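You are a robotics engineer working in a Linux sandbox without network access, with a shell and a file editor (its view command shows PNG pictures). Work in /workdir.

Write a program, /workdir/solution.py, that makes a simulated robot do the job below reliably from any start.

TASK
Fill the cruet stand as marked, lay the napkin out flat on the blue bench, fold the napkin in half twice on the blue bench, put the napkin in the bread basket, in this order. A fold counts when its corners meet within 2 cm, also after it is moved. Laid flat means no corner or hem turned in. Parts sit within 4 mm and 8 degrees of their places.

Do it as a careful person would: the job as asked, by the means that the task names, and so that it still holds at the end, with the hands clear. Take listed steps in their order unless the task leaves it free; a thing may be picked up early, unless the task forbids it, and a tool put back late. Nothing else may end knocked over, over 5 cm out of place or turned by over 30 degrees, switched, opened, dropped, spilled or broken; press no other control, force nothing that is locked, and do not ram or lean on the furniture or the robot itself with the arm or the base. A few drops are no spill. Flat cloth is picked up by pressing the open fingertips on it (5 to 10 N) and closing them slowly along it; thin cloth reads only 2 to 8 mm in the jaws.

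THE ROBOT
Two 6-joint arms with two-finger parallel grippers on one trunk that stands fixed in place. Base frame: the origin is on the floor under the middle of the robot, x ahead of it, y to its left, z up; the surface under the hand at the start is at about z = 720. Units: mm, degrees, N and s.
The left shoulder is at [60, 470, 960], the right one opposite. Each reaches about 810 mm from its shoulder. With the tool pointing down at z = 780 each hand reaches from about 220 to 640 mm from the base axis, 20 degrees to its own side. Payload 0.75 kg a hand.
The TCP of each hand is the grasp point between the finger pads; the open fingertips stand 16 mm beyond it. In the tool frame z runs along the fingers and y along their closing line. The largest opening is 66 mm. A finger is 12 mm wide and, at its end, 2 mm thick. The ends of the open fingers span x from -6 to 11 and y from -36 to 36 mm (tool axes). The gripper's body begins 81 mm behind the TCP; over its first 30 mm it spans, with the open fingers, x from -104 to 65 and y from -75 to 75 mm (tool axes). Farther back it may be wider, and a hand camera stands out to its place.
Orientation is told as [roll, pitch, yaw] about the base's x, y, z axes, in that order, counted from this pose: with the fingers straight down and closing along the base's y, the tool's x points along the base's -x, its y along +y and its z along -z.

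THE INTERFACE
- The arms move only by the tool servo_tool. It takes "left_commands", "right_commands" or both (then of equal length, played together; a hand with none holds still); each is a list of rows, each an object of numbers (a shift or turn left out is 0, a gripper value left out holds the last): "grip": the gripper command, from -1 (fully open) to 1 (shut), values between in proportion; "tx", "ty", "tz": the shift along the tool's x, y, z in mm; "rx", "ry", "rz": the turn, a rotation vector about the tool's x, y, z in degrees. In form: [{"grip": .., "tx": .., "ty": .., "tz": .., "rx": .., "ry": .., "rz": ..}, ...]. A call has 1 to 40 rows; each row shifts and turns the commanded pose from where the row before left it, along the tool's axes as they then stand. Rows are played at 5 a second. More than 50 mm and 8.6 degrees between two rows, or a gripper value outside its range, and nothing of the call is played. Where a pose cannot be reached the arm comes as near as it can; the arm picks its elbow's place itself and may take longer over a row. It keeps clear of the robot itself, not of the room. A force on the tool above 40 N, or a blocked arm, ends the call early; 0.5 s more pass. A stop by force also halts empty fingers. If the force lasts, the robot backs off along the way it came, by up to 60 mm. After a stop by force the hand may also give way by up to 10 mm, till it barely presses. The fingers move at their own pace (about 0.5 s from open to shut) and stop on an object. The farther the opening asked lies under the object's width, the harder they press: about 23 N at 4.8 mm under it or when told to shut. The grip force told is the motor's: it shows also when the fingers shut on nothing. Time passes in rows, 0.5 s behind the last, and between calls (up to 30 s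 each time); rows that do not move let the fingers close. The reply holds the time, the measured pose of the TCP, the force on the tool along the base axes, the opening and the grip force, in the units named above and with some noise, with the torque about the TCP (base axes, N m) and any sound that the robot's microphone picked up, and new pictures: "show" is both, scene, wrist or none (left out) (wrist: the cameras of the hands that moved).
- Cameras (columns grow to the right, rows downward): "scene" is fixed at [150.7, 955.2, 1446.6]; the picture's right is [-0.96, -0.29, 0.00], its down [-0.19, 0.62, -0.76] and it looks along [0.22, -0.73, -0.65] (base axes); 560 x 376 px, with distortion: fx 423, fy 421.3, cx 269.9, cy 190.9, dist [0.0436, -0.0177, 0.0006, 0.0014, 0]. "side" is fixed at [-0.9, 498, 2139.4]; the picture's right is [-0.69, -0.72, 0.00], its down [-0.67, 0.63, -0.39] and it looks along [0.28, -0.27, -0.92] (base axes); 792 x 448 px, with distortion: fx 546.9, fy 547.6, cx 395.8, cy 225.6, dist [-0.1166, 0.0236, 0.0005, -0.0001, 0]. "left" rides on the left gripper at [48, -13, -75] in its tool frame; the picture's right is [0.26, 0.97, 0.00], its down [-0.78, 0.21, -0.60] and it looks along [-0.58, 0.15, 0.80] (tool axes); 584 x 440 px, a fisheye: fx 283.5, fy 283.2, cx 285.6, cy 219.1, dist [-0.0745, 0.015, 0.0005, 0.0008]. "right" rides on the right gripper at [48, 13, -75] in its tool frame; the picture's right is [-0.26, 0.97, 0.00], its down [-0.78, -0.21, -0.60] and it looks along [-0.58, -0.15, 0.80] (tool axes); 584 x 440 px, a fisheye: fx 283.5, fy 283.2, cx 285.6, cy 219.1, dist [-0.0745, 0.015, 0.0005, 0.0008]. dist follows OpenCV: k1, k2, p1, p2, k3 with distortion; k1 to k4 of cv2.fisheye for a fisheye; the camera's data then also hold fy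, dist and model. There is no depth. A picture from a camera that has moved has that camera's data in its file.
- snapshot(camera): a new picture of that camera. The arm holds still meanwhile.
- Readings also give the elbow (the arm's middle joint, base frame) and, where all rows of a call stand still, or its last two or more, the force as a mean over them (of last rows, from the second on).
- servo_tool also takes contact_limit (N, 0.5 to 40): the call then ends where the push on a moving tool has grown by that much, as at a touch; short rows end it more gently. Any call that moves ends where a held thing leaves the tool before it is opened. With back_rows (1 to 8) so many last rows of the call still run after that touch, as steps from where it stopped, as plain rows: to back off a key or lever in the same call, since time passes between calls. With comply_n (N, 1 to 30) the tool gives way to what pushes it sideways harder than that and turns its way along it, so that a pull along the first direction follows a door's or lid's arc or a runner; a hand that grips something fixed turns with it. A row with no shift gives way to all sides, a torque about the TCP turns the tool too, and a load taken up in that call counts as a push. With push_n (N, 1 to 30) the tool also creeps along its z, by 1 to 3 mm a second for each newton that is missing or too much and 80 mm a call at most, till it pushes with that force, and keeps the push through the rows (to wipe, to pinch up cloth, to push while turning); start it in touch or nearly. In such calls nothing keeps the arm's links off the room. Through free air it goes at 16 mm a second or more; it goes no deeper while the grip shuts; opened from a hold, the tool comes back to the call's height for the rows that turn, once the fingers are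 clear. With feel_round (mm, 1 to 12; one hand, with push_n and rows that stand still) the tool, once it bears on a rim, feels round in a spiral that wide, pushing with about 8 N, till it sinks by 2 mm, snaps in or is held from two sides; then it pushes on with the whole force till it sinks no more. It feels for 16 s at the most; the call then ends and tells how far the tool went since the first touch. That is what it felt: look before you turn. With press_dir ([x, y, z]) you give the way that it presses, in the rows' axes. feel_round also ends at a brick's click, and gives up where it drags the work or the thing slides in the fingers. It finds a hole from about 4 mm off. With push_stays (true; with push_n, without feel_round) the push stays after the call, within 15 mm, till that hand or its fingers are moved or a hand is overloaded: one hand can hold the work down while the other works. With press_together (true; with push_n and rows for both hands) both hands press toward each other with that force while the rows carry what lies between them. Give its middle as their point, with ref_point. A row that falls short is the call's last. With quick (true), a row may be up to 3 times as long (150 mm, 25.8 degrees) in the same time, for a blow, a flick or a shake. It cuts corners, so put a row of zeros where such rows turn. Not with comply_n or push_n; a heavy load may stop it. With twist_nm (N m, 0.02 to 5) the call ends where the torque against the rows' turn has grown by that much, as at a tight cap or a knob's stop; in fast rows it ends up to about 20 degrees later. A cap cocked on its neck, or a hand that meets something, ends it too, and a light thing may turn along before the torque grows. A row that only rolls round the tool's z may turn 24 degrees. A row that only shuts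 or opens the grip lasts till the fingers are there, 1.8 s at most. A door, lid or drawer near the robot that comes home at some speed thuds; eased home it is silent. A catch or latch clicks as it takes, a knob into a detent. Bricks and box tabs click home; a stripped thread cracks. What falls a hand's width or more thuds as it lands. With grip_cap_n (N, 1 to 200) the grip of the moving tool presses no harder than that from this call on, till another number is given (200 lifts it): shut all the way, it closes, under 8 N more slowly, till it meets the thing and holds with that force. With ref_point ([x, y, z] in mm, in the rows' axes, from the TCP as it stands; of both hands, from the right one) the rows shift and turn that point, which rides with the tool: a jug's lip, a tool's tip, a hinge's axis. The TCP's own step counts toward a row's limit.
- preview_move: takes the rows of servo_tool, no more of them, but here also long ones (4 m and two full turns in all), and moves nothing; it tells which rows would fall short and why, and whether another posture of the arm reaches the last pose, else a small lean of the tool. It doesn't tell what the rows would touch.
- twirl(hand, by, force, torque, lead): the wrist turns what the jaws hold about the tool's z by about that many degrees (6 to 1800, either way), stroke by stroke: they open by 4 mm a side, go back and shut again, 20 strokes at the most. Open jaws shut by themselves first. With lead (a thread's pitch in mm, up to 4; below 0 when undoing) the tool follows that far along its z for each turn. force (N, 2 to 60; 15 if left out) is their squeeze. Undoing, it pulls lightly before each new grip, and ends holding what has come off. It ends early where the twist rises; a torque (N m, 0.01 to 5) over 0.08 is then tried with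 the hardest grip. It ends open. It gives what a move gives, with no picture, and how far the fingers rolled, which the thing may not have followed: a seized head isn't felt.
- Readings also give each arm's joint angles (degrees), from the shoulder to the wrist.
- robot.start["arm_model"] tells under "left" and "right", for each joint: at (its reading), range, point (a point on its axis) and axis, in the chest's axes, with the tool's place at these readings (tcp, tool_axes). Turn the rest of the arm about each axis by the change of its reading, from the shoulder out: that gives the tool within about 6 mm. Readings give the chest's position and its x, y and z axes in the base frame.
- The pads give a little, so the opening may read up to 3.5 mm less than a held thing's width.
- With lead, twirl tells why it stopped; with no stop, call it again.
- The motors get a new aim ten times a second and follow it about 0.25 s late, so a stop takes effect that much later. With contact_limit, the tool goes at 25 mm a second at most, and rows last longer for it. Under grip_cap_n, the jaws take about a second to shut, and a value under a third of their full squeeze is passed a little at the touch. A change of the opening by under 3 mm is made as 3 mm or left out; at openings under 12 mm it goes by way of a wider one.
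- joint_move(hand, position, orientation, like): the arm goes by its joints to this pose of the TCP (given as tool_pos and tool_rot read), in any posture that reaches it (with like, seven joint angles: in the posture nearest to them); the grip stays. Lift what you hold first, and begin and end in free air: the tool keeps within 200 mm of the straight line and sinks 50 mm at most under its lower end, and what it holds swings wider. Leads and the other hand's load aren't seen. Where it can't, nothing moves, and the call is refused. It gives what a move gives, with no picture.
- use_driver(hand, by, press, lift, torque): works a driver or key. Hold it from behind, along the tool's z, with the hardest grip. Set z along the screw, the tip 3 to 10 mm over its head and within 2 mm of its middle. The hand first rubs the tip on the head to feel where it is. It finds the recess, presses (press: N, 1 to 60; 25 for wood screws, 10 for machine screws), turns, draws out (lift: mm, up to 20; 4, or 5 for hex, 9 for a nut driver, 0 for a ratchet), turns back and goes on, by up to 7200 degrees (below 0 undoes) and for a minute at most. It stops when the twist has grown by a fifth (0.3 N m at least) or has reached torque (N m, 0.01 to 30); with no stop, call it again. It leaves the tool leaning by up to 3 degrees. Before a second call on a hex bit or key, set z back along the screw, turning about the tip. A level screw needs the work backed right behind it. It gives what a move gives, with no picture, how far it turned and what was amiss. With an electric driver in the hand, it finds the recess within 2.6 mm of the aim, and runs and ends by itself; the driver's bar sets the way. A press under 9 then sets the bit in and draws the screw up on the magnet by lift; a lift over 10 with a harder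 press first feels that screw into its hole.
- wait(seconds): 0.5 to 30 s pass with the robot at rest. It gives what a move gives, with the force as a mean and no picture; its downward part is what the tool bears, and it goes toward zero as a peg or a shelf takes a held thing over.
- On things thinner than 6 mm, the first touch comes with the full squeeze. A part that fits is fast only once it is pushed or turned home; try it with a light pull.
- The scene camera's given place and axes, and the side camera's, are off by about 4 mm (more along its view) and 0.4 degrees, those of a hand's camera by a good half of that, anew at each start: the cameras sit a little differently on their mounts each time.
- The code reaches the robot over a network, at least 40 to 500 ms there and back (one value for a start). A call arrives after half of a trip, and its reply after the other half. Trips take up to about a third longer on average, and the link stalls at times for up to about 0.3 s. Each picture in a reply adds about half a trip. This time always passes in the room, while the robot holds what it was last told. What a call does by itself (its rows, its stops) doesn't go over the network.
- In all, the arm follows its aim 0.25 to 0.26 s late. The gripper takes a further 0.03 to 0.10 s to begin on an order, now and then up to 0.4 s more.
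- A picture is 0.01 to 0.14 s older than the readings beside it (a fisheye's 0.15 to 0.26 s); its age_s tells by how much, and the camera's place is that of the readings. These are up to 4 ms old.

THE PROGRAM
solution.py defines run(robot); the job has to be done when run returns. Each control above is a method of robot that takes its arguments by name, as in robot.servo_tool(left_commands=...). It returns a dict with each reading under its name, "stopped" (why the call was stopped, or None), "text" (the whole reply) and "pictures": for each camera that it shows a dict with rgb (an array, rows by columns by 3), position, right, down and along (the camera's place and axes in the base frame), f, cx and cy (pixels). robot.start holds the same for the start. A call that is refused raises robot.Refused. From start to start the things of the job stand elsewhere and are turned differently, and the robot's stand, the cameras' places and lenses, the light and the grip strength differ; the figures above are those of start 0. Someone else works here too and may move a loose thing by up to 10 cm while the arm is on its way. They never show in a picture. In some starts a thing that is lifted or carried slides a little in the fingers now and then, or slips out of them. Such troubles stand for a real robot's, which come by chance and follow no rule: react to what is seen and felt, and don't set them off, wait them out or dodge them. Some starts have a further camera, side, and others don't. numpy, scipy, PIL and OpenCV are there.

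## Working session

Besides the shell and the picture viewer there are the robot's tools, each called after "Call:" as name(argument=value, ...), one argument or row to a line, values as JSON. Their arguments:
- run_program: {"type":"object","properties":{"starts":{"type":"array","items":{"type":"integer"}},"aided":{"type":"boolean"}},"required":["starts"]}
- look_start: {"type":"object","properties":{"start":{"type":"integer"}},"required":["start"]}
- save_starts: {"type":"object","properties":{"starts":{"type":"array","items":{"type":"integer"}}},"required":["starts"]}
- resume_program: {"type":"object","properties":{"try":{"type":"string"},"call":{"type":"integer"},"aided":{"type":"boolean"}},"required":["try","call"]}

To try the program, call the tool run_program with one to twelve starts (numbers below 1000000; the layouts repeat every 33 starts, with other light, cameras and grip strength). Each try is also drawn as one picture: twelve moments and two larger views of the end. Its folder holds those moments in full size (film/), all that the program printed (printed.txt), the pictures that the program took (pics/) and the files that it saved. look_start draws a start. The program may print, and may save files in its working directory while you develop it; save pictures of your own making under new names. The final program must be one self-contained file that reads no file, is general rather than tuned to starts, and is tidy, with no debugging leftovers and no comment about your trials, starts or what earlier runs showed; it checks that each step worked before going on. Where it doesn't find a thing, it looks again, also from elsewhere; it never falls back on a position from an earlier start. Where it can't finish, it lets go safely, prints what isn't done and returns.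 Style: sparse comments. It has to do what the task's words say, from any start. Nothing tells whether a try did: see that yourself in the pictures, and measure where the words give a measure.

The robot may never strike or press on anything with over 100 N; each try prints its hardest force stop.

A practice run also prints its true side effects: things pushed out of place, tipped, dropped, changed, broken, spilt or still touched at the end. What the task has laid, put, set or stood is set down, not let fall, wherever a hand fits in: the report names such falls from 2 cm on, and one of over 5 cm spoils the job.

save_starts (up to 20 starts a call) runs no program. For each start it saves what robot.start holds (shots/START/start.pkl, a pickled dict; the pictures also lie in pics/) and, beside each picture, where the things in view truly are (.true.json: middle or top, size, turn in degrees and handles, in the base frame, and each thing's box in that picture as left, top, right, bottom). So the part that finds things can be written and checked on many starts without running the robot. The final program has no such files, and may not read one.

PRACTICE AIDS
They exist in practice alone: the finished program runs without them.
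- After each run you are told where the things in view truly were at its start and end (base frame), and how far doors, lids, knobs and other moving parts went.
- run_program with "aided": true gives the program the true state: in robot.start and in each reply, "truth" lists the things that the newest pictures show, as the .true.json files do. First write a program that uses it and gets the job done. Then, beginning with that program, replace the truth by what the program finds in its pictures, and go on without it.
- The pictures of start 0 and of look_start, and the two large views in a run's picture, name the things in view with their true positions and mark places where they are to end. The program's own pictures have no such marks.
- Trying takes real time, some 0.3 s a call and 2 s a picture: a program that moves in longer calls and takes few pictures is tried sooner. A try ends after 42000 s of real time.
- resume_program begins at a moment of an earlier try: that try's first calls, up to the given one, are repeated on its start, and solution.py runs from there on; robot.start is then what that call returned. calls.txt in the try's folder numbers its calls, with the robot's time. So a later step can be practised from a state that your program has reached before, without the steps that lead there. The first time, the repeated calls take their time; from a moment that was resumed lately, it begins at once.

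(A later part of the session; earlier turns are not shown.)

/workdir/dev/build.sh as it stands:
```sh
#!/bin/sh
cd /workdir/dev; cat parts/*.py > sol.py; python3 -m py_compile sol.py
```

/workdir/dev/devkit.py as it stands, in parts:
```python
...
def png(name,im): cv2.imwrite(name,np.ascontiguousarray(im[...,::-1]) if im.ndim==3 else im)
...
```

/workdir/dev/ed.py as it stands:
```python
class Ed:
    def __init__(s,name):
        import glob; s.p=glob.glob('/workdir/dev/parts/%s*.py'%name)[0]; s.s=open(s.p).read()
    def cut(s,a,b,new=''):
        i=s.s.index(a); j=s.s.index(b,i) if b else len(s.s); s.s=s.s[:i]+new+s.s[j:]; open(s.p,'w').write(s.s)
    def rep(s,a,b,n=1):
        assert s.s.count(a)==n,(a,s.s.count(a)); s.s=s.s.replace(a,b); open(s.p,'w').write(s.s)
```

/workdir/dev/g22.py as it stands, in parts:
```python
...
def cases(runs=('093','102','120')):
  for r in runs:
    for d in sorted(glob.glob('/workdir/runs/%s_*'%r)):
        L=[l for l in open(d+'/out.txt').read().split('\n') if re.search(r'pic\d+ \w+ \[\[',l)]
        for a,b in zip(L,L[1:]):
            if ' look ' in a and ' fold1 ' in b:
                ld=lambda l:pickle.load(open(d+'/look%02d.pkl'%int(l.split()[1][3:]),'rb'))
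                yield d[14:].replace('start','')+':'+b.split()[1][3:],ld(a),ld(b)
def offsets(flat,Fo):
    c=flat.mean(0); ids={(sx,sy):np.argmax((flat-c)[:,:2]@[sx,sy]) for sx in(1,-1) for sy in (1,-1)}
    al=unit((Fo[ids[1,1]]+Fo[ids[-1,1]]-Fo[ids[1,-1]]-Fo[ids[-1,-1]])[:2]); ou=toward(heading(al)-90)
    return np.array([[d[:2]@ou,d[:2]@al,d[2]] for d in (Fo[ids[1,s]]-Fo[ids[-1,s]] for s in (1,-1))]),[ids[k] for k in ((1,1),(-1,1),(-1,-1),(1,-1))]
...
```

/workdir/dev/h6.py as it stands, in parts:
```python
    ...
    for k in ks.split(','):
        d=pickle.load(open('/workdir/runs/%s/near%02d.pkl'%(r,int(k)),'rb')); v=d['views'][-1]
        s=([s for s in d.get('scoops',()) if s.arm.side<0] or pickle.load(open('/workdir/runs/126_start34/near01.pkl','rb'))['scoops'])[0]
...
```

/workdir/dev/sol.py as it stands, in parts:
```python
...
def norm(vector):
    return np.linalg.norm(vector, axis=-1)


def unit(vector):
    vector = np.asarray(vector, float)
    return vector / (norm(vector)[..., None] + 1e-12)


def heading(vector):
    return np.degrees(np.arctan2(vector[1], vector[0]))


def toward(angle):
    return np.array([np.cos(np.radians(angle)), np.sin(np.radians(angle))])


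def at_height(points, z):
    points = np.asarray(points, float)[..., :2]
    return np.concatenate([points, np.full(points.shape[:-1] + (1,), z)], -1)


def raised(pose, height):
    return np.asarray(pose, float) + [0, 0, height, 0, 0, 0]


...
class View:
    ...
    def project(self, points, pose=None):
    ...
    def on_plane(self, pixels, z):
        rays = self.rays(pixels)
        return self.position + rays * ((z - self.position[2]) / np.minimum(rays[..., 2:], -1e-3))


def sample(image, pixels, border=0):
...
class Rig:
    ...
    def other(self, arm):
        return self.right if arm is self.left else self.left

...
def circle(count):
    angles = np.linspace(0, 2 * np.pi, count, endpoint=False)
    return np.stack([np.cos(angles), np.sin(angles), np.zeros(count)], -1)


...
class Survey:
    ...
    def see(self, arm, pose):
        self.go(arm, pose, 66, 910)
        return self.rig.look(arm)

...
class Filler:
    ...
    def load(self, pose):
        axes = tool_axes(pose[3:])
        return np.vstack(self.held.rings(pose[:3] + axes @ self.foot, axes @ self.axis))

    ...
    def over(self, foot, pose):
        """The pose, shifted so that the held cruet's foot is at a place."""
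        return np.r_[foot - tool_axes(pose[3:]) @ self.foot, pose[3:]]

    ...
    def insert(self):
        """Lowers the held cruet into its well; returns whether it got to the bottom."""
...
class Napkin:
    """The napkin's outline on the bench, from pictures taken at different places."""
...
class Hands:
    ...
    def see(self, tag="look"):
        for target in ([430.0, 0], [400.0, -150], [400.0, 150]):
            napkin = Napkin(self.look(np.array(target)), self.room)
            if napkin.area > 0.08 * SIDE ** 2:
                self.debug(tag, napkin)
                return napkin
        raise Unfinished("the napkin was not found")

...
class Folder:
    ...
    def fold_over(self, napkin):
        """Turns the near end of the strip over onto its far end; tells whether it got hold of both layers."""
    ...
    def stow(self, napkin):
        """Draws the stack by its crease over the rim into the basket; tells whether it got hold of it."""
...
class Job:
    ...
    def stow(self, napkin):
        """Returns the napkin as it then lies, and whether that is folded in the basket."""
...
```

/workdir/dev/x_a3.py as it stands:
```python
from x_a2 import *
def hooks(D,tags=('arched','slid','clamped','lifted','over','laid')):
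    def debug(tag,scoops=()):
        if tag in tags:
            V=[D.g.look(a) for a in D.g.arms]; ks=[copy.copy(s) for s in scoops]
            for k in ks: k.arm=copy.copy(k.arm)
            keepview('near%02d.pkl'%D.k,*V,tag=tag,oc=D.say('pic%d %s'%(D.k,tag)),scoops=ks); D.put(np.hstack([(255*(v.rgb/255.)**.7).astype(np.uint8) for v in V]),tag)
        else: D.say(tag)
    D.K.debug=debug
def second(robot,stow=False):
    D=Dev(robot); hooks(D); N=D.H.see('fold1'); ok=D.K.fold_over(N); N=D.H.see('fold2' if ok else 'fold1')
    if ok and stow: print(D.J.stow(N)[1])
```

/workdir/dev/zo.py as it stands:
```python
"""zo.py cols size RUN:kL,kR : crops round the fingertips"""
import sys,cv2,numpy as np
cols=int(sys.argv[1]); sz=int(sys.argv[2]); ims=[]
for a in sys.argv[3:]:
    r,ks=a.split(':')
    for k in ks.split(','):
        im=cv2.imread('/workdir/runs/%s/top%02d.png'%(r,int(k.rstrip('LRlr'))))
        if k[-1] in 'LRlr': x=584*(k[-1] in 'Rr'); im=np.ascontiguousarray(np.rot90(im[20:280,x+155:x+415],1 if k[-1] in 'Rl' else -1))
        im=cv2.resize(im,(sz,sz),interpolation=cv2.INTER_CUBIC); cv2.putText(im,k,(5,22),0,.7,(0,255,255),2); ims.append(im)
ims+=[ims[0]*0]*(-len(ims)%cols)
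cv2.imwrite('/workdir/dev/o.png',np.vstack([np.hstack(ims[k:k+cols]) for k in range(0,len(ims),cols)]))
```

View /workdir/dev/o.png

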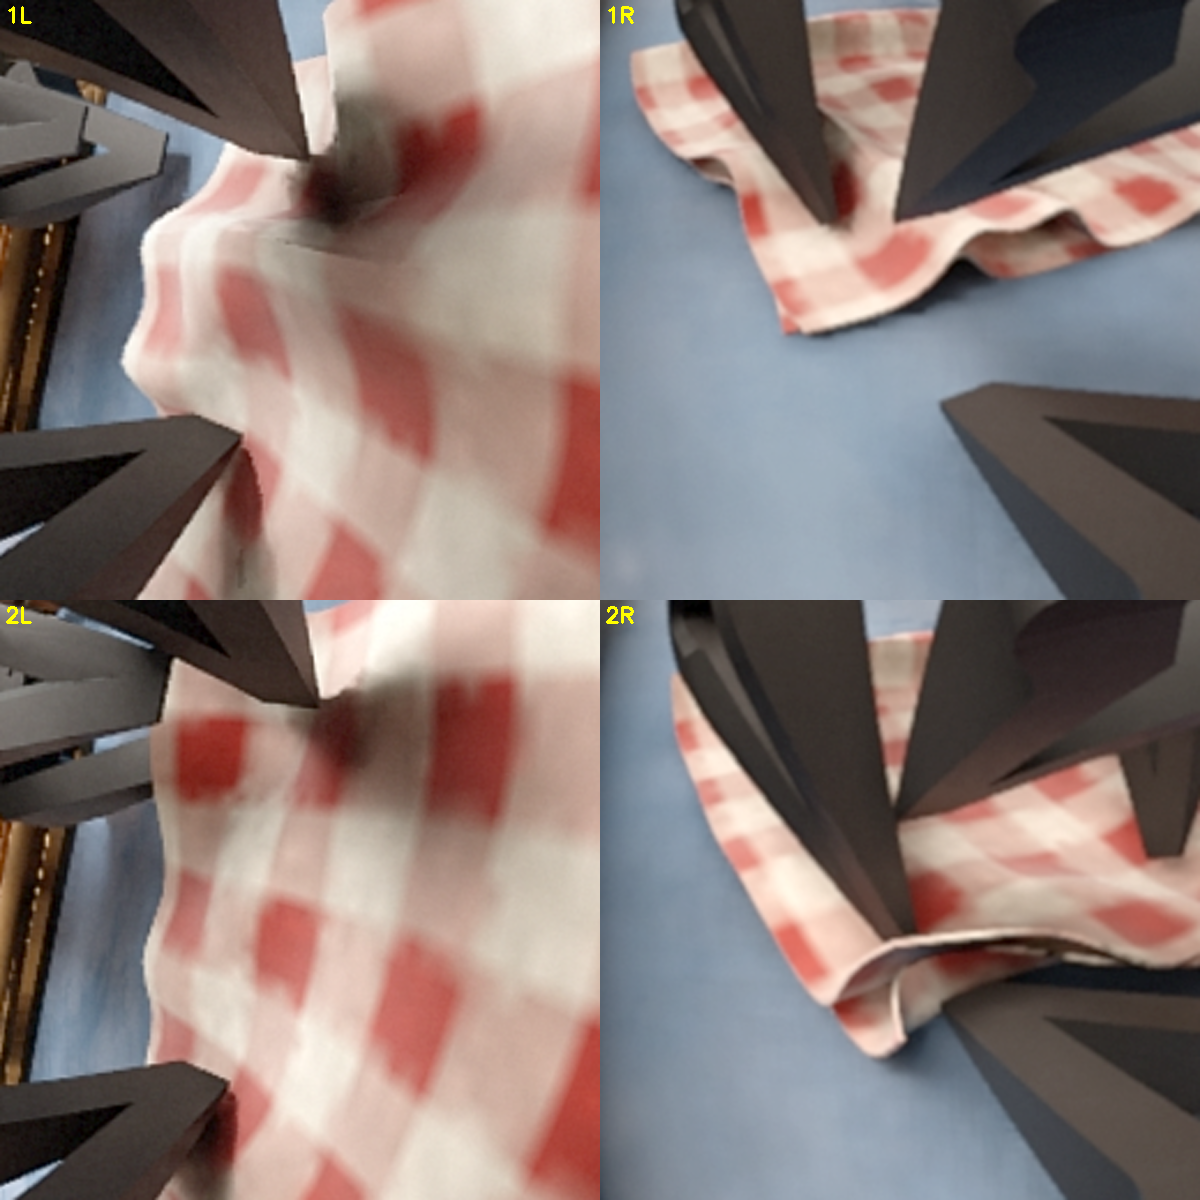

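```bash
cd /workdir/dev; python3 - <<'E'
from ed import Ed
e=Ed('75')
e.rep("[raised(other.goal, 20), over(70, 90)]}, 120)","[over(46, 18), over(95, 75)]}, 100)")
E
./build.sh; cat > /workdir/solution.py <<'E'
import sys; sys.path.insert(0,'/workdir/dev')
from x_a3 import *
def run(robot):
    D=Dev(robot); hooks(D,('clamped','over','laid','under')); N=D.H.see('fold1'); ok=D.K.fold_over(N); N=D.H.see('fold2' if ok else 'fold1')
    if ok: print(D.J.stow(N)[1])
E
```

```text
(no output)
```

Call:
resume_program(
  try="121_start34",
  call=519,
  aided=true,
)

```text
start 34: the program ran to its end; ended at 943 s after 167 calls; force stops 0; side effects: none; picture: runs/133_start34/film.png
truly, at the start (base frame, mm): cruet stand middle [269.0, 304.0, 798.0], turned -81.0 degrees; oil flask middle [443.0, 280.0, 783.0], turned -5.0 degrees; vinegar flask middle [529.0, 405.0, 783.0], turned 166.0 degrees; salt shaker middle [552.0, 35.0, 752.0], turned 97.0 degrees; pepper shaker middle [425.0, 163.0, 752.0], turned -55.0 degrees; toothpick pot middle [415.0, 430.0, 753.0], turned -29.0 degrees; napkin middle [404.0, -35.0, 739.0], its own corners [[337.0, -41.0, 721.0], [445.0, -125.0, 722.0], [393.0, 58.0, 746.0], [335.0, 75.0, 721.0]], 20% lying open; blue bench top [440.0, -40.0, 720.0], turned -90.0 degrees; bread basket top [355.0, -360.0, 726.0], turned -90.0 degrees; bread basket middle [355.0, -360.0, 735.0], turned -90.0 degrees
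truly, at the end (base frame, mm): cruet stand middle [323.0, 342.0, 798.0], turned -81.0 degrees; oil flask middle [343.0, 389.0, 791.0], turned -12.0 degrees; vinegar flask middle [357.0, 303.0, 791.0], turned -98.0 degrees; salt shaker middle [278.0, 391.0, 760.0], turned 81.0 degrees; pepper shaker middle [296.0, 280.0, 760.0], turned -26.0 degrees; toothpick pot middle [288.0, 336.0, 761.0], turned 32.0 degrees; napkin middle [376.0, -356.0, 731.0], its own corners [[454.0, -279.0, 735.0], [445.0, -267.0, 731.0], [445.0, -273.0, 728.0], [447.0, -273.0, 727.0]], 25% lying open; blue bench top [440.0, -40.0, 720.0], turned -90.0 degrees; bread basket top [383.0, -370.0, 726.0], turned -89.0 degrees; bread basket middle [383.0, -370.0, 735.0], turned -89.0 degrees
87 lifted [[282, -90, 41], [275, -91, 60], [581, -61, 6], [581, -65, 7]] 0.45 top 60 gaps [20, 4]
corner [-1.  5.]
[-1.7, 0.0, 1.7] [-0.9, 0.1, 3.2] [-1.5, 0.1, 2.4] [-0.2, 0.1, 3.3] [-1.6, -0.6, 1.5] [-0.6, 0.1, 1.7] [-1.4, -0.6, 3.0]  805 pic3 under [[261, -91, 3], [257, -92, 23], [581, -62, 7], [580, -66, 7]] 0.47 top 24 gaps [20, 4]
clamp 1.7 [23.5 12.9  5.6]
 810 pic4 clamped [[261, -90, 3], [257, -92, 22], [580, -62, 7], [580, -66, 7]] 0.47 top 24 gaps [19, 4]
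lag 12 -0.7937729868943642
lag 5 3.876995284408161
lag -2 9.723949842953303
under 0.0
 816 lifted [[288, -83, 64], [285, -84, 85], [577, -64, 7], [576, -68, 7]] 0.43 top 85 gaps [21, 4]
 835 pic5 over [[563, -33, 50], [561, -54, 48], [575, -64, 6], [574, -67, 7]] 0.24 top 64 gaps [21, 55, 45, 55, 44, 3]
corner [7. 2.]
corner [10.5 -3.5]
left 6.988888947772907
 841 pic6 laid [[568, -34, 44], [565, -56, 44], [575, -64, 7], [574, -67, 7]] 0.24 top 61 gaps [22, 48, 39, 49, 39, 3]
OFF left 844.6 [540.8  80.6 763.5  46.   10.9 174.5] [ 4.4  7.9 -5.4 -0.6 -0.2  0.5] 13 left joints allow a turn about the tool's z of: [330.0, -10.0]
OFF right 848.0 [ 551.3  -59.   742.9  -46.    10.9 -164.8] [ 5.6 -5.7  3.   0.3  0.7 -0.3] 1 right joints allow a turn about the tool's z of: [10.0, -330.0]
 850 pic7 laid [[567, -37, 30], [566, -59, 29], [574, -65, 6], [577, -66, 6]] 0.24 top 32 gaps [22, 37, 25, 38, 26, 3]
 868 pic8 fold2 [[575, -55, 17], [571, -73, 6], [574, -66, 4], [577, -67, 3]] 0.24 top 31 gaps [21, 17, 7, 18, 8, 3]
   seen 0.243 [159. 155. 175. 164.]  [5. 2. 8. 4.] [8. 6.] [14, 18, 13, 14] 
 898 pic9 turned [[486, 34, 10], [491, 33, 1], [487, 28, 2], [489, 30, 1]] 0.25 top 31 gaps [10, 10, 6, 10, 3, 2]
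   seen 0.246 [163. 167. 154. 173.]  [4. 4. 4. 6.] [6. 9.] [13, 14, 16, 12] 
[-0.5, -0.1, 1.4] [1.2, 1.4, 4.3] [0.4, 1.2, 2.1] [-0.0, 1.4, 2.2] [-0.5, 1.4, 1.7] [-0.4, 0.3, 1.6] [0.1, 0.8, 4.1] [0.1, 1.7, 2.6] [0.4, 1.8, 5.1]  917 pic10 under [[490, 44, 10], [495, 42, 1], [491, 37, 2], [493, 39, 1]] 0.23 top 31 gaps [10, 10, 6, 10, 3, 2]
clamp 2.0 [82.8 22.3 13.6]
 923 pic11 clamped [[490, 44, 11], [495, 42, 1], [491, 37, 2], [493, 39, 1]] 0.24 top 31 gaps [11, 11, 6, 11, 3, 2]
 932 pic12 laid [[455, -282, 15], [447, -270, 11], [446, -276, 8], [448, -276, 7]] 0.25 top 36 gaps [15, 12, 6, 12, 7, 2]
 941 pic13 stowed [[455, -282, 15], [447, -270, 11], [446, -276, 8], [448, -276, 7]] 0.25 top 34 gaps [15, 12, 6, 12, 7, 2]
   seen 0.253 [173. 176. 147. 171.]  [4. 6. 6. 1.] [11.  4.] [12, 13, 9, 16] 
True
```

```bash
cd /workdir/dev; head -12 ../runs/133_start34/printed.txt | cut -c1-260; python3 zo.py 4 400 133_start34:2R,3L,4L,5r,7r,8,9,10R,11R,13
```

```text
 737 pic0 fold1 [[253, -88, 1], [258, -92, 3], [588, -58, 7], [587, -62, 7]] 0.48 top 24 gaps [6, 4]
   seen 0.481 [334. 156. 338. 156.]  [4. 3. 2. 7.] [6. 4.] [15, 14, 21, 17] [157. 157.]
corner [ 1.  -2.5]
 755 arched [[269, -93, 1], [272, -95, 3], [581, -61, 6], [580, -65, 7]] 0.45 top 24 gaps [4, 4]
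mouth [13.9 -4.5  4.8] 48.89749062025675 2.9844961669587065
[1.3, -0.7, 0.7] [0.9, -0.1, 1.4] [1.2, 0.6, 2.1] [1.2, -0.5, 0.9] [1.1, 0.2, 0.4] [0.7, -0.3, 0.2] [1.0, 0.2, 1.5] [0.8, -0.4, 1.8] [1.3, -0.5, 1.5]  770 pic1 under [[280, -92, 1], [277, -91, 12], [581, -61, 6], [581, -65, 7]] 0.45 top 25 gaps [11, 4]
 775 slid [[265, -88, 9], [263, -85, 23], [581, -61, 6], [581, -65, 7]] 0.46 top 25 gaps [14, 4]
clamp 2.0 [27.9 24.3  3.9]
 783 pic2 clamped [[264, -87, 0], [263, -90, 19], [581, -61, 6], [581, -65, 7]] 0.47 top 25 gaps [19, 4]
corner [ 2.  20.5]
under 0.0
 787 lifted [[282, -90, 41], [275, -91, 60], [581, -61, 6], [581, -65, 7]] 0.45 top 60 gaps [20, 4]
```

View /workdir/dev/o.png

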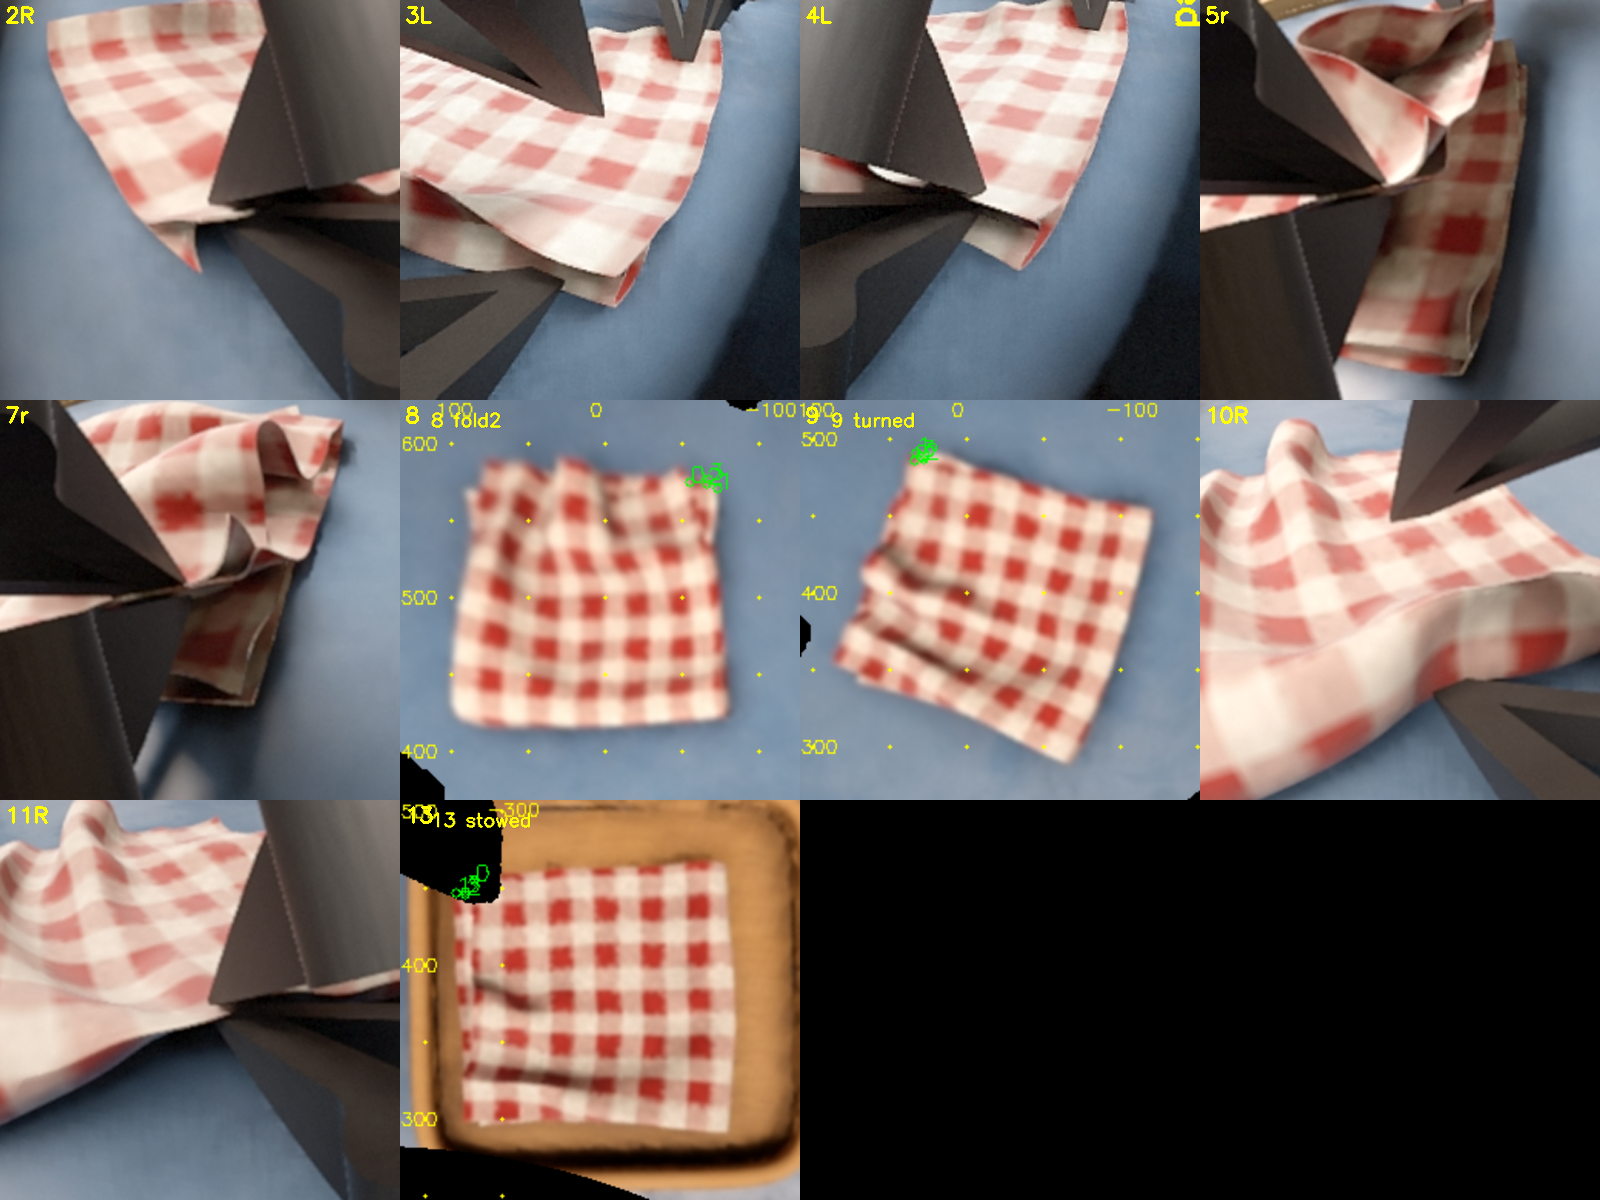

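```bash
cd /workdir/dev; rm -rf parts_133; cp -r parts parts_133; cat g22.py; cat x_f.py; timeout 500 python3 g22.py | cut -c1-220
```

```text
from devkit import *
import re,ast
Room.lying={}
cs=lambda l:np.array(ast.literal_eval(re.search(r'\[\[.*?\]\]',l)[0]),float)
def cases(runs=('093','102','120')):
  for r in runs:
    for d in sorted(glob.glob('/workdir/runs/%s_*'%r)):
        L=[l for l in open(d+'/out.txt').read().split('\n') if re.search(r'pic\d+ \w+ \[\[',l)]
        for a,b in zip(L,L[1:]):
            if ' look ' in a and ' fold1 ' in b:
                ld=lambda l:pickle.load(open(d+'/look%02d.pkl'%int(l.split()[1][3:]),'rb'))
                yield d[14:].replace('start','')+':'+b.split()[1][3:],ld(a),ld(b)
def offsets(flat,Fo):
    c=flat.mean(0); ids={(sx,sy):np.argmax((flat-c)[:,:2]@[sx,sy]) for sx in(1,-1) for sy in (1,-1)}
    al=unit((Fo[ids[1,1]]+Fo[ids[-1,1]]-Fo[ids[1,-1]]-Fo[ids[-1,-1]])[:2]); ou=toward(heading(al)-90)
    return np.array([[d[:2]@ou,d[:2]@al,d[2]] for d in (Fo[ids[1,s]]-Fo[ids[-1,s]] for s in (1,-1))]),[ids[k] for k in ((1,1),(-1,1),(-1,-1),(1,-1))]
if __name__=='__main__':
    X=[]
    for name,a,b in cases():
        o,ids=offsets(a['oc'],b['oc']); N=Napkin(a['views'],a['room'])
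        with contextlib.redirect_stdout(io.StringIO()): m=N.midline(HEM,14)
        w=unit(m[0]-m[1]); pr=lambda c:np.array([(c[0]-c[1])[:2]@w,(c[3]-c[2])[:2]@w])
        tips=np.array([t[0] for t in N.tips]); tips=tips[[np.argmin(norm(tips-c)) for c in N.upright]]
        one=[pr(Napkin([v],a['room']).upright) for v in a['views']]
        print('%-10s'%name,'out',o[:,0].round(),'al',o[:,1].round(),'true',pr(a['oc'][ids]).round(),'frame',pr(N.upright).round(),'tips',pr(tips).round(),'z',(a['oc'][ids,2]-720).round(),'%.3f'%(N.area/SIDE**2),'GAP',norm(o).max().round())
        X+=list(np.c_[o[:,1],pr(a['oc'][ids]),pr(N.upright),pr(tips)])
    X=np.array(X); X=X[np.abs(X[:,0])<30]; print(np.corrcoef(X.T)[0]*100,X.std(0),(X-X[:,:1]).std(0),(X-X[:,:1]).mean(0))
from x_k import *
def report(D,flat):
    Fo=D.true(); c=flat.mean(0); ids={(sx,sy):np.argmax((flat-c)[:,:2]@[sx,sy]) for sx in(1,-1) for sy in (1,-1)}
    al=unit((Fo[ids[1,1]]+Fo[ids[-1,1]]-Fo[ids[1,-1]]-Fo[ids[-1,-1]])[:2]); ou=toward(heading(al)-90)
    print('FOLD1 out/al/z',[np.array([d[:2]@ou,d[:2]@al,d[2]]).round() for d in (Fo[ids[1,s]]-Fo[ids[-1,s]] for s in (1,-1))])
def wrists(D,tags):
    g=D.g; dbg=D.H.debug
    def debug(tag,*a):
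        if tag in tags and D.folding:
            V=[g.look(arm) for arm in g.arms]; keepview('near%02d.pkl'%D.k,*V,tag=tag); D.put(np.hstack([v.rgb for v in V]),tag); print(tag,[np.r_[tip_of(a.pose()),a.pose()[3]] for a in g.arms])
        dbg(tag,*a)
    D.H.debug=debug
def go(robot,beyond=4,force=7,width=66,unfold=True,tags=('hover','pinched')):
    D=Dev(robot); g,S,H=D.g,D.S,D.H; D.says=('pinched',); wrists(D,tags); sol.RIDGE_FORCE=force
    N=H.see(); flat=D.true(); D.folding=True
    N=H.halve(N,width,beyond); report(D,flat); D.folding=False
    if unfold: H.unfold(N,N.upright[:1:-1]); H.see()
093_19:8   out [-13.   2.] al [6. 4.] true [-4. -7.] frame [-0.  4.] tips [-3.  1.] z [1. 3. 9. 2.] 0.981 GAP 14.0
093_19:24  out [6. 8.] al [-4. -3.] true [-6. -3.] frame [-12.  -3.] tips [-13.  -1.] z [7. 1. 7. 1.] 0.994 GAP 8.0
093_22:9   out [-1.  3.] al [-15.  -6.] true [-9. -7.] frame [-10. -13.] tips [ -7. -12.] z [12.  3.  7.  6.] 1.007 GAP 19.0
093_27:12  out [ 4. -0.] al [-4. -4.] true [ 0. -1.] frame [-2. -3.] tips [1. 1.] z [ 2.  1. 11.  1.] 0.999 GAP 6.0
102_24:19  out [  5. -10.] al [-6. -4.] true [-1.  0.] frame [-4.  2.] tips [-7. -2.] z [2. 1. 1. 1.] 1.011 GAP 12.0
102_25:5   out [288. 286.] al [0. 0.] true [-0. -0.] frame [-7. -6.] tips [-6. -6.] z [1. 1. 1. 2.] 1.007 GAP 288.0
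102_25:7   out [8. 2.] al [-3. -0.] true [-1.  0.] frame [-5. -5.] tips [-5. -6.] z [1. 1. 1. 2.] 1.007 GAP 8.0
102_25:38  out [22. 14.] al [-19. -27.] true [-5. -4.] frame [-8. -2.] tips [-7. -2.] z [ 5.  1. 11.  1.] 1.009 GAP 31.0
102_29:13  out [ -1. -18.] al [-8.  3.] true [-7. -5.] frame [1. 2.] tips [-3. -2.] z [ 1.  1.  1. 11.] 0.979 GAP 21.0
102_29:46  out [-4. -6.] al [-7.  1.] true [-10.  -3.] frame [1. 9.] tips [-5.  3.] z [ 4.  2.  5. 12.] 0.979 GAP 20.0
102_31:7   out [7. 4.] al [0. 2.] true [22.  4.] frame [13. -1.] tips [17.  3.] z [1. 1. 1. 1.] 0.994 GAP 7.0
102_31:46  out [ 4. 13.] al [-14. -14.] true [-13.  -7.] frame [-15.  -8.] tips [-14. -12.] z [22.  6.  2.  1.] 1.003 GAP 23.0
102_32:5   out [29.  7.] al [-2.  4.] true [-1.  2.] frame [ 4. -5.] tips [1. 3.] z [1. 1. 7. 1.] 0.987 GAP 30.0
120_34:7   out [ 6. 22.] al [2. 6.] true [-7. -1.] frame [-2. -9.] tips [-4. -3.] z [2. 1. 1. 2.] 1.016 GAP 22.0
120_34:27  out [5. 5.] al [-7. -4.] true [-0. -2.] frame [2. 4.] tips [-0.  3.] z [ 1.  3. 10.  3.] 1.011 GAP 9.0
120_34:61  out [7. 4.] al [-3. -6.] true [-4. -7.] frame [-2.  0.] tips [-5. -8.] z [1. 3. 9. 6.] 0.989 GAP 8.0
120_36:30  out [14. 16.] al [-11.  -3.] true [-3. -4.] frame [-5. -4.] tips [-1. -2.] z [ 9.  3.  1. 10.] 0.991 GAP 20.0
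120_36:56  out [-1. 10.] al [-8. -9.] true [-7. -9.] frame [-1. -5.] tips [-3. -7.] z [13.  1.  1.  7.] 0.998 GAP 16.0
120_37:45  out [14.  3.] al [-13. -13.] true [ 0. -8.] frame [-6. -7.] tips [-4. -9.] z [ 4.  8. 11.  4.] 1.007 GAP 21.0
120_37:70  out [9. 5.] al [1. 3.] true [-3.  3.] frame [-6.  6.] tips [-6.  1.] z [1. 1. 2. 1.] 0.994 GAP 12.0
120_40:8   out [23.  7.] al [-5. -3.] true [-2. -7.] frame [ -2. -16.] tips [ 3. -6.] z [2. 1. 2. 1.] 1.004 GAP 23.0
120_40:39  out [14. 18.] al [ -7. -17.] true [-3. -5.] frame [-2.  0.] tips [ 1. -0.] z [ 5.  1. 16.  4.] 0.990 GAP 25.0
120_43:22  out [ 2. -1.] al [5. 8.] true [14. 19.] frame [14. 16.] tips [14. 16.] z [6. 8. 2. 1.] 0.988 GAP 13.0
120_43:47  out [-3. -1.] al [ 6. 16.] true [11. 24.] frame [ 7. 19.] tips [11. 23.] z [1. 3. 3. 7.] 0.997 GAP 18.0
120_45:8   out [14.  3.] al [10.  1.] true [ 7. -9.] frame [  1. -18.] tips [  9. -13.] z [ 1.  8. 12.  1.] 1.006 GAP 17.0
120_45:32  out [-0. -2.] al [-14. -13.] true [-8. -8.] frame [-6.  1.] tips [-9. -5.] z [ 3.  3. 12.  1.] 1.000 GAP 15.0
120_45:72  out [0. 9.] al [ 1. 10.] true [4. 4.] frame [10.  6.] tips [1. 7.] z [1. 5. 5. 4.] 1.011 GAP 15.0
[100.   59.6  47.2  57.9] [8.1 7.5 7.6 7.5] [0.  7.1 8.1 7.2] [0.  2.1 2.  2. ]
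```

```bash
cd /workdir/dev; cat x_e.py; cat wide.py pairs.py; python3 - <<'E'
from devkit import *
for f in sorted(glob.glob('/workdir/runs/120_*/near*.pkl')):
    d=pickle.load(open(f,'rb')); oc=d.get('oc')
    if d['tag']!='flat': print(f[14:],d['tag'],len(d['views']),[int(norm(oc[i]-oc[j])) for i in range(4) for j in range(i) if norm(oc[i]-oc[j])<100],end=' | ')
print(d.keys())
E
```

```text
from x_k import *
import traceback
END=2150
def run(robot):
    D=Dev(robot); g,S,M,F,H,K,J=D.g,D.S,D.M,D.F,D.H,D.K,D.J; D.zooms=True; D.says=('laid','lifted','clamped','tunnel','pinched')
    now=lambda:g.reply['time_s']; flat=Napkin.is_flat; peers=[0]
    def near(N,pairs,tag):
        oc=D.true()
        for P in pairs:
            P={arm:c+20*unit(N.middle-c) for arm,c in P.items()}
            for arm,V in H.peer(P).items(): stereo(D,V,P[arm],tag,oc)
        return oc
    def is_flat(N):
        if now()>END-150: raise Unfinished('dev time')
        if not(N.is_open() and N.area>0.965*SIDE**2): return False
        oc=D.true(); z=oc[:,2]-720; far=oc[:,0]>oc[:,0].mean()
        ok=flat(N) and z[far].max()<=13.5 and norm(oc-np.roll(oc,1,0)).min()>307
        if flat(N) or peers[0]<2:
            peers[0]+=not flat(N); fl,nl,nr,fr=N.upright; near(N,[{g.left:nl,g.right:nr},{g.left:fl,g.right:fr}],'flat')
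        print('FLAT?',flat(N),ok); return ok
    Napkin.is_flat=is_flat
    worst=lambda oc:max([norm(oc[i]-oc[j]) for i in range(4) for j in range(i) if norm(oc[i]-oc[j])<150],default=999)
    with quiet():
        try:
            if D.label=='start':
                V=S.begin(); D.mark(); D.ck('begun')
                try: F.fill(V)
                finally: print('SEATED',seated(g))
                D.ck('filled'); J.clear_bench(); D.mark(); D.ck('room')
            N=H.see()
            while True:
                try:
                    N=H.halve(H.flatten(N))
                    if not .44<N.area/SIDE**2<.56: continue
                    oc=near(N,[{g.right:c} for c in N.upright[2:]],'strip'); print('RESULT fold1',round(worst(oc)),N.is_strip())
                    if worst(oc)>24: continue
                    for _ in range(3):
                        ok=K.fold_over(N); N=H.see('fold2' if ok else 'fold1')
                        if ok or not N.is_strip(): break
                    if not ok: continue
                    oc=near(N,[{g.right:N.upright[3]}],'square'); print('RESULT fold2',round(worst(oc)),N.is_square())
                    if worst(oc)>32: continue
                    N,ok=J.stow(N); print('RESULT stow',round(worst(D.true())),ok)
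                    if N.middle[1]<-200: near(N,[{g.right:N.upright[0]}],'stowed')
                except Mishap as m:
                    print('mishap',m); H.put_down(); N=H.see()
        except Exception: traceback.print_exc(file=sys.stdout)
"""wide.py cols scale RUN:k,k : 2:1 pictures"""
import sys,cv2,numpy as np
cols=int(sys.argv[1]); sc=float(sys.argv[2]); ims=[]
for a in sys.argv[3:]:
    r,ks=a.split(':')
    ims+=[cv2.resize(cv2.imread('/workdir/runs/%s/top%02d.png'%(r,int(k))),(int(520*sc),int(260*sc)),interpolation=cv2.INTER_AREA) for k in ks.split(',')]
ims+=[ims[0]*0]*(-len(ims)%cols)
cv2.imwrite('/workdir/dev/o.png',np.vstack([np.hstack(ims[k:k+cols]) for k in range(0,len(ims),cols)]))
"""pairs.py cols scale RUN:k,k : both wrist views"""
import sys,cv2,numpy as np
cols=int(sys.argv[1]); sc=float(sys.argv[2]); ims=[]
for a in sys.argv[3:]:
    r,ks=a.split(':')
    ims+=[cv2.resize(im,(int(1168*sc),int(440*sc)),interpolation=cv2.INTER_AREA) for k in ks.split(',') for im in [cv2.imread('/workdir/runs/%s/top%02d.png'%(r,int(k)))] if im is not None]
ims+=[ims[0]*0]*(-len(ims)%cols)
cv2.imwrite('/workdir/dev/o.png',np.vstack([np.hstack(ims[k:k+cols]) for k in range(0,len(ims),cols)]))
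120_start34/near08.pkl strip 2 [22, 6] | 120_start34/near09.pkl strip 2 [22, 6] | 120_start34/near28.pkl strip 2 [9, 7] | 120_start34/near29.pkl strip 2 [9, 7] | 120_start34/near36.pkl square 2 [8, 6, 13, 13, 18, 12] | 120_start34/near40.pkl stowed 2 [3, 5, 8, 15, 17, 13] | 120_start34/near62.pkl strip 2 [7, 8] | 120_start34/near63.pkl strip 2 [7, 8] | 120_start34/near70.pkl square 2 [8, 5, 10] | 120_start36/near31.pkl strip 2 [19, 17] | 120_start36/near32.pkl strip 2 [19, 17] | 120_start36/near57.pkl strip 2 [12, 15] | 120_start36/near58.pkl strip 2 [12, 15] | 120_start37/near46.pkl strip 2 [13, 21] | 120_start37/near47.pkl strip 2 [13, 21] | 120_start37/near54.pkl square 2 [23, 23, 24, 6, 18, 22] | 120_start37/near58.pkl stowed 2 [24, 23, 30, 3, 21, 21] | 120_start37/near71.pkl strip 2 [12, 5] | 120_start37/near72.pkl strip 2 [12, 5] | 120_start37/near79.pkl square 2 [13, 25, 15] | 120_start40/near09.pkl strip 2 [7, 23] | 120_start40/near10.pkl strip 2 [7, 23] | 120_start40/near17.pkl square 2 [17, 21, 33, 9, 10, 23] | 120_start40/near40.pkl strip 2 [24, 16] | 120_start40/near41.pkl strip 2 [24, 16] | 120_start43/near23.pkl strip 2 [8, 13] | 120_start43/near24.pkl strip 2 [8, 13] | 120_start43/near31.pkl square 2 [2, 28, 28, 26, 26, 10] | 120_start43/near35.pkl stowed 2 [27, 4, 24, 8, 25, 9] | 120_start43/near48.pkl strip 2 [7, 17] | 120_start43/near49.pkl strip 2 [7, 17] | 120_start43/near62.pkl square 2 [16, 9, 7, 20, 14, 18] | 120_start43/near66.pkl stowed 2 [8, 11, 7, 7, 13, 17] | 120_start45/near09.pkl strip 2 [3, 17] | 120_start45/near10.pkl strip 2 [3, 17] | 120_start45/near18.pkl square 2 [21, 17, 19] | 120_start45/near33.pkl strip 2 [13, 14] | 120_start45/near34.pkl strip 2 [13, 14] | 120_start45/near73.pkl strip 2 [15, 0] | 120_start45/near74.pkl strip 2 [15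, 0] | 120_start45/near85.pkl square 2 [26, 16, 18, 3, 24, 15] | 120_start45/near89.pkl stowed 2 [24, 24, 4, 2, 26, 26] | dict_keys(['views', 'p', 'oc', 'tag', 'room'])
```

```bash
cd /workdir/dev; cat > k1.py <<'E'
from g22 import *
def strips():
    for name,a,b in cases(('120',)):
        r,k=name.split(':'); d='/workdir/runs/'+r.replace('_','_start'); k=int(k)
        try: n=[pickle.load(open(d+'/near%02d.pkl'%(k+j),'rb')) for j in (1,2)]
        except OSError: continue
        o,ids=offsets(a['oc'],n[0]['oc']); oc=n[0]['oc']; top=oc[[ids[0],ids[3]]]; bot=oc[[ids[1],ids[2]]]
        s=np.argsort(top[:,0]); yield name,b,n,top[s],bot[s]
if __name__=='__main__':
    ims=[]
    for name,b,n,top,bot in strips():
        N=Napkin(b['views'],b['room']); fl,nl,nr,fr=N.upright; al=unit(fr-nr); ou=toward(heading(al)-90); col=[]
        for e,(c,sg) in enumerate(((nr,1),(fr,-1))):
            v=n[e]['views'][1]; u,w=np.arange(-15,55,.5),np.arange(-185,15,.5)
            P=at_height(c+sg*u[:,None,None]*al+w[:,None]*ou,723); im=np.ascontiguousarray(sample(v.rgb,v.project(P)))
            for p,cl in ((top[e],(0,255,0)),(bot[e],(0,0,255))):
                q=v.on_plane(v.project(p),723)[:2]-c; cv2.circle(im,(int((q@ou+185)*2),int((sg*q@al+15)*2)),3,cl,1)
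            if e==0: im=np.ascontiguousarray(im[::-1])
            d=top[e]-bot[e]; cv2.putText(im,'%s o%d a%d z%d'%(name[4:],d[:2]@ou,-sg*d[:2]@al,d[2]),(5,135 if e==0 else 14),0,.5,(255,255,0),1); col.insert(0,im)
        ims.append(np.vstack(col+[np.zeros((6,400,3),np.uint8)]))
    ims+=[ims[0]*0]*(-len(ims)%4); png('o.png',np.vstack([np.hstack(ims[k:k+4]) for k in range(0,len(ims),4)]))
    print(v.position,c)
E
python3 k1.py
```

```text
[423.7 -44.5 879.9] [591.6 -53.2]
```

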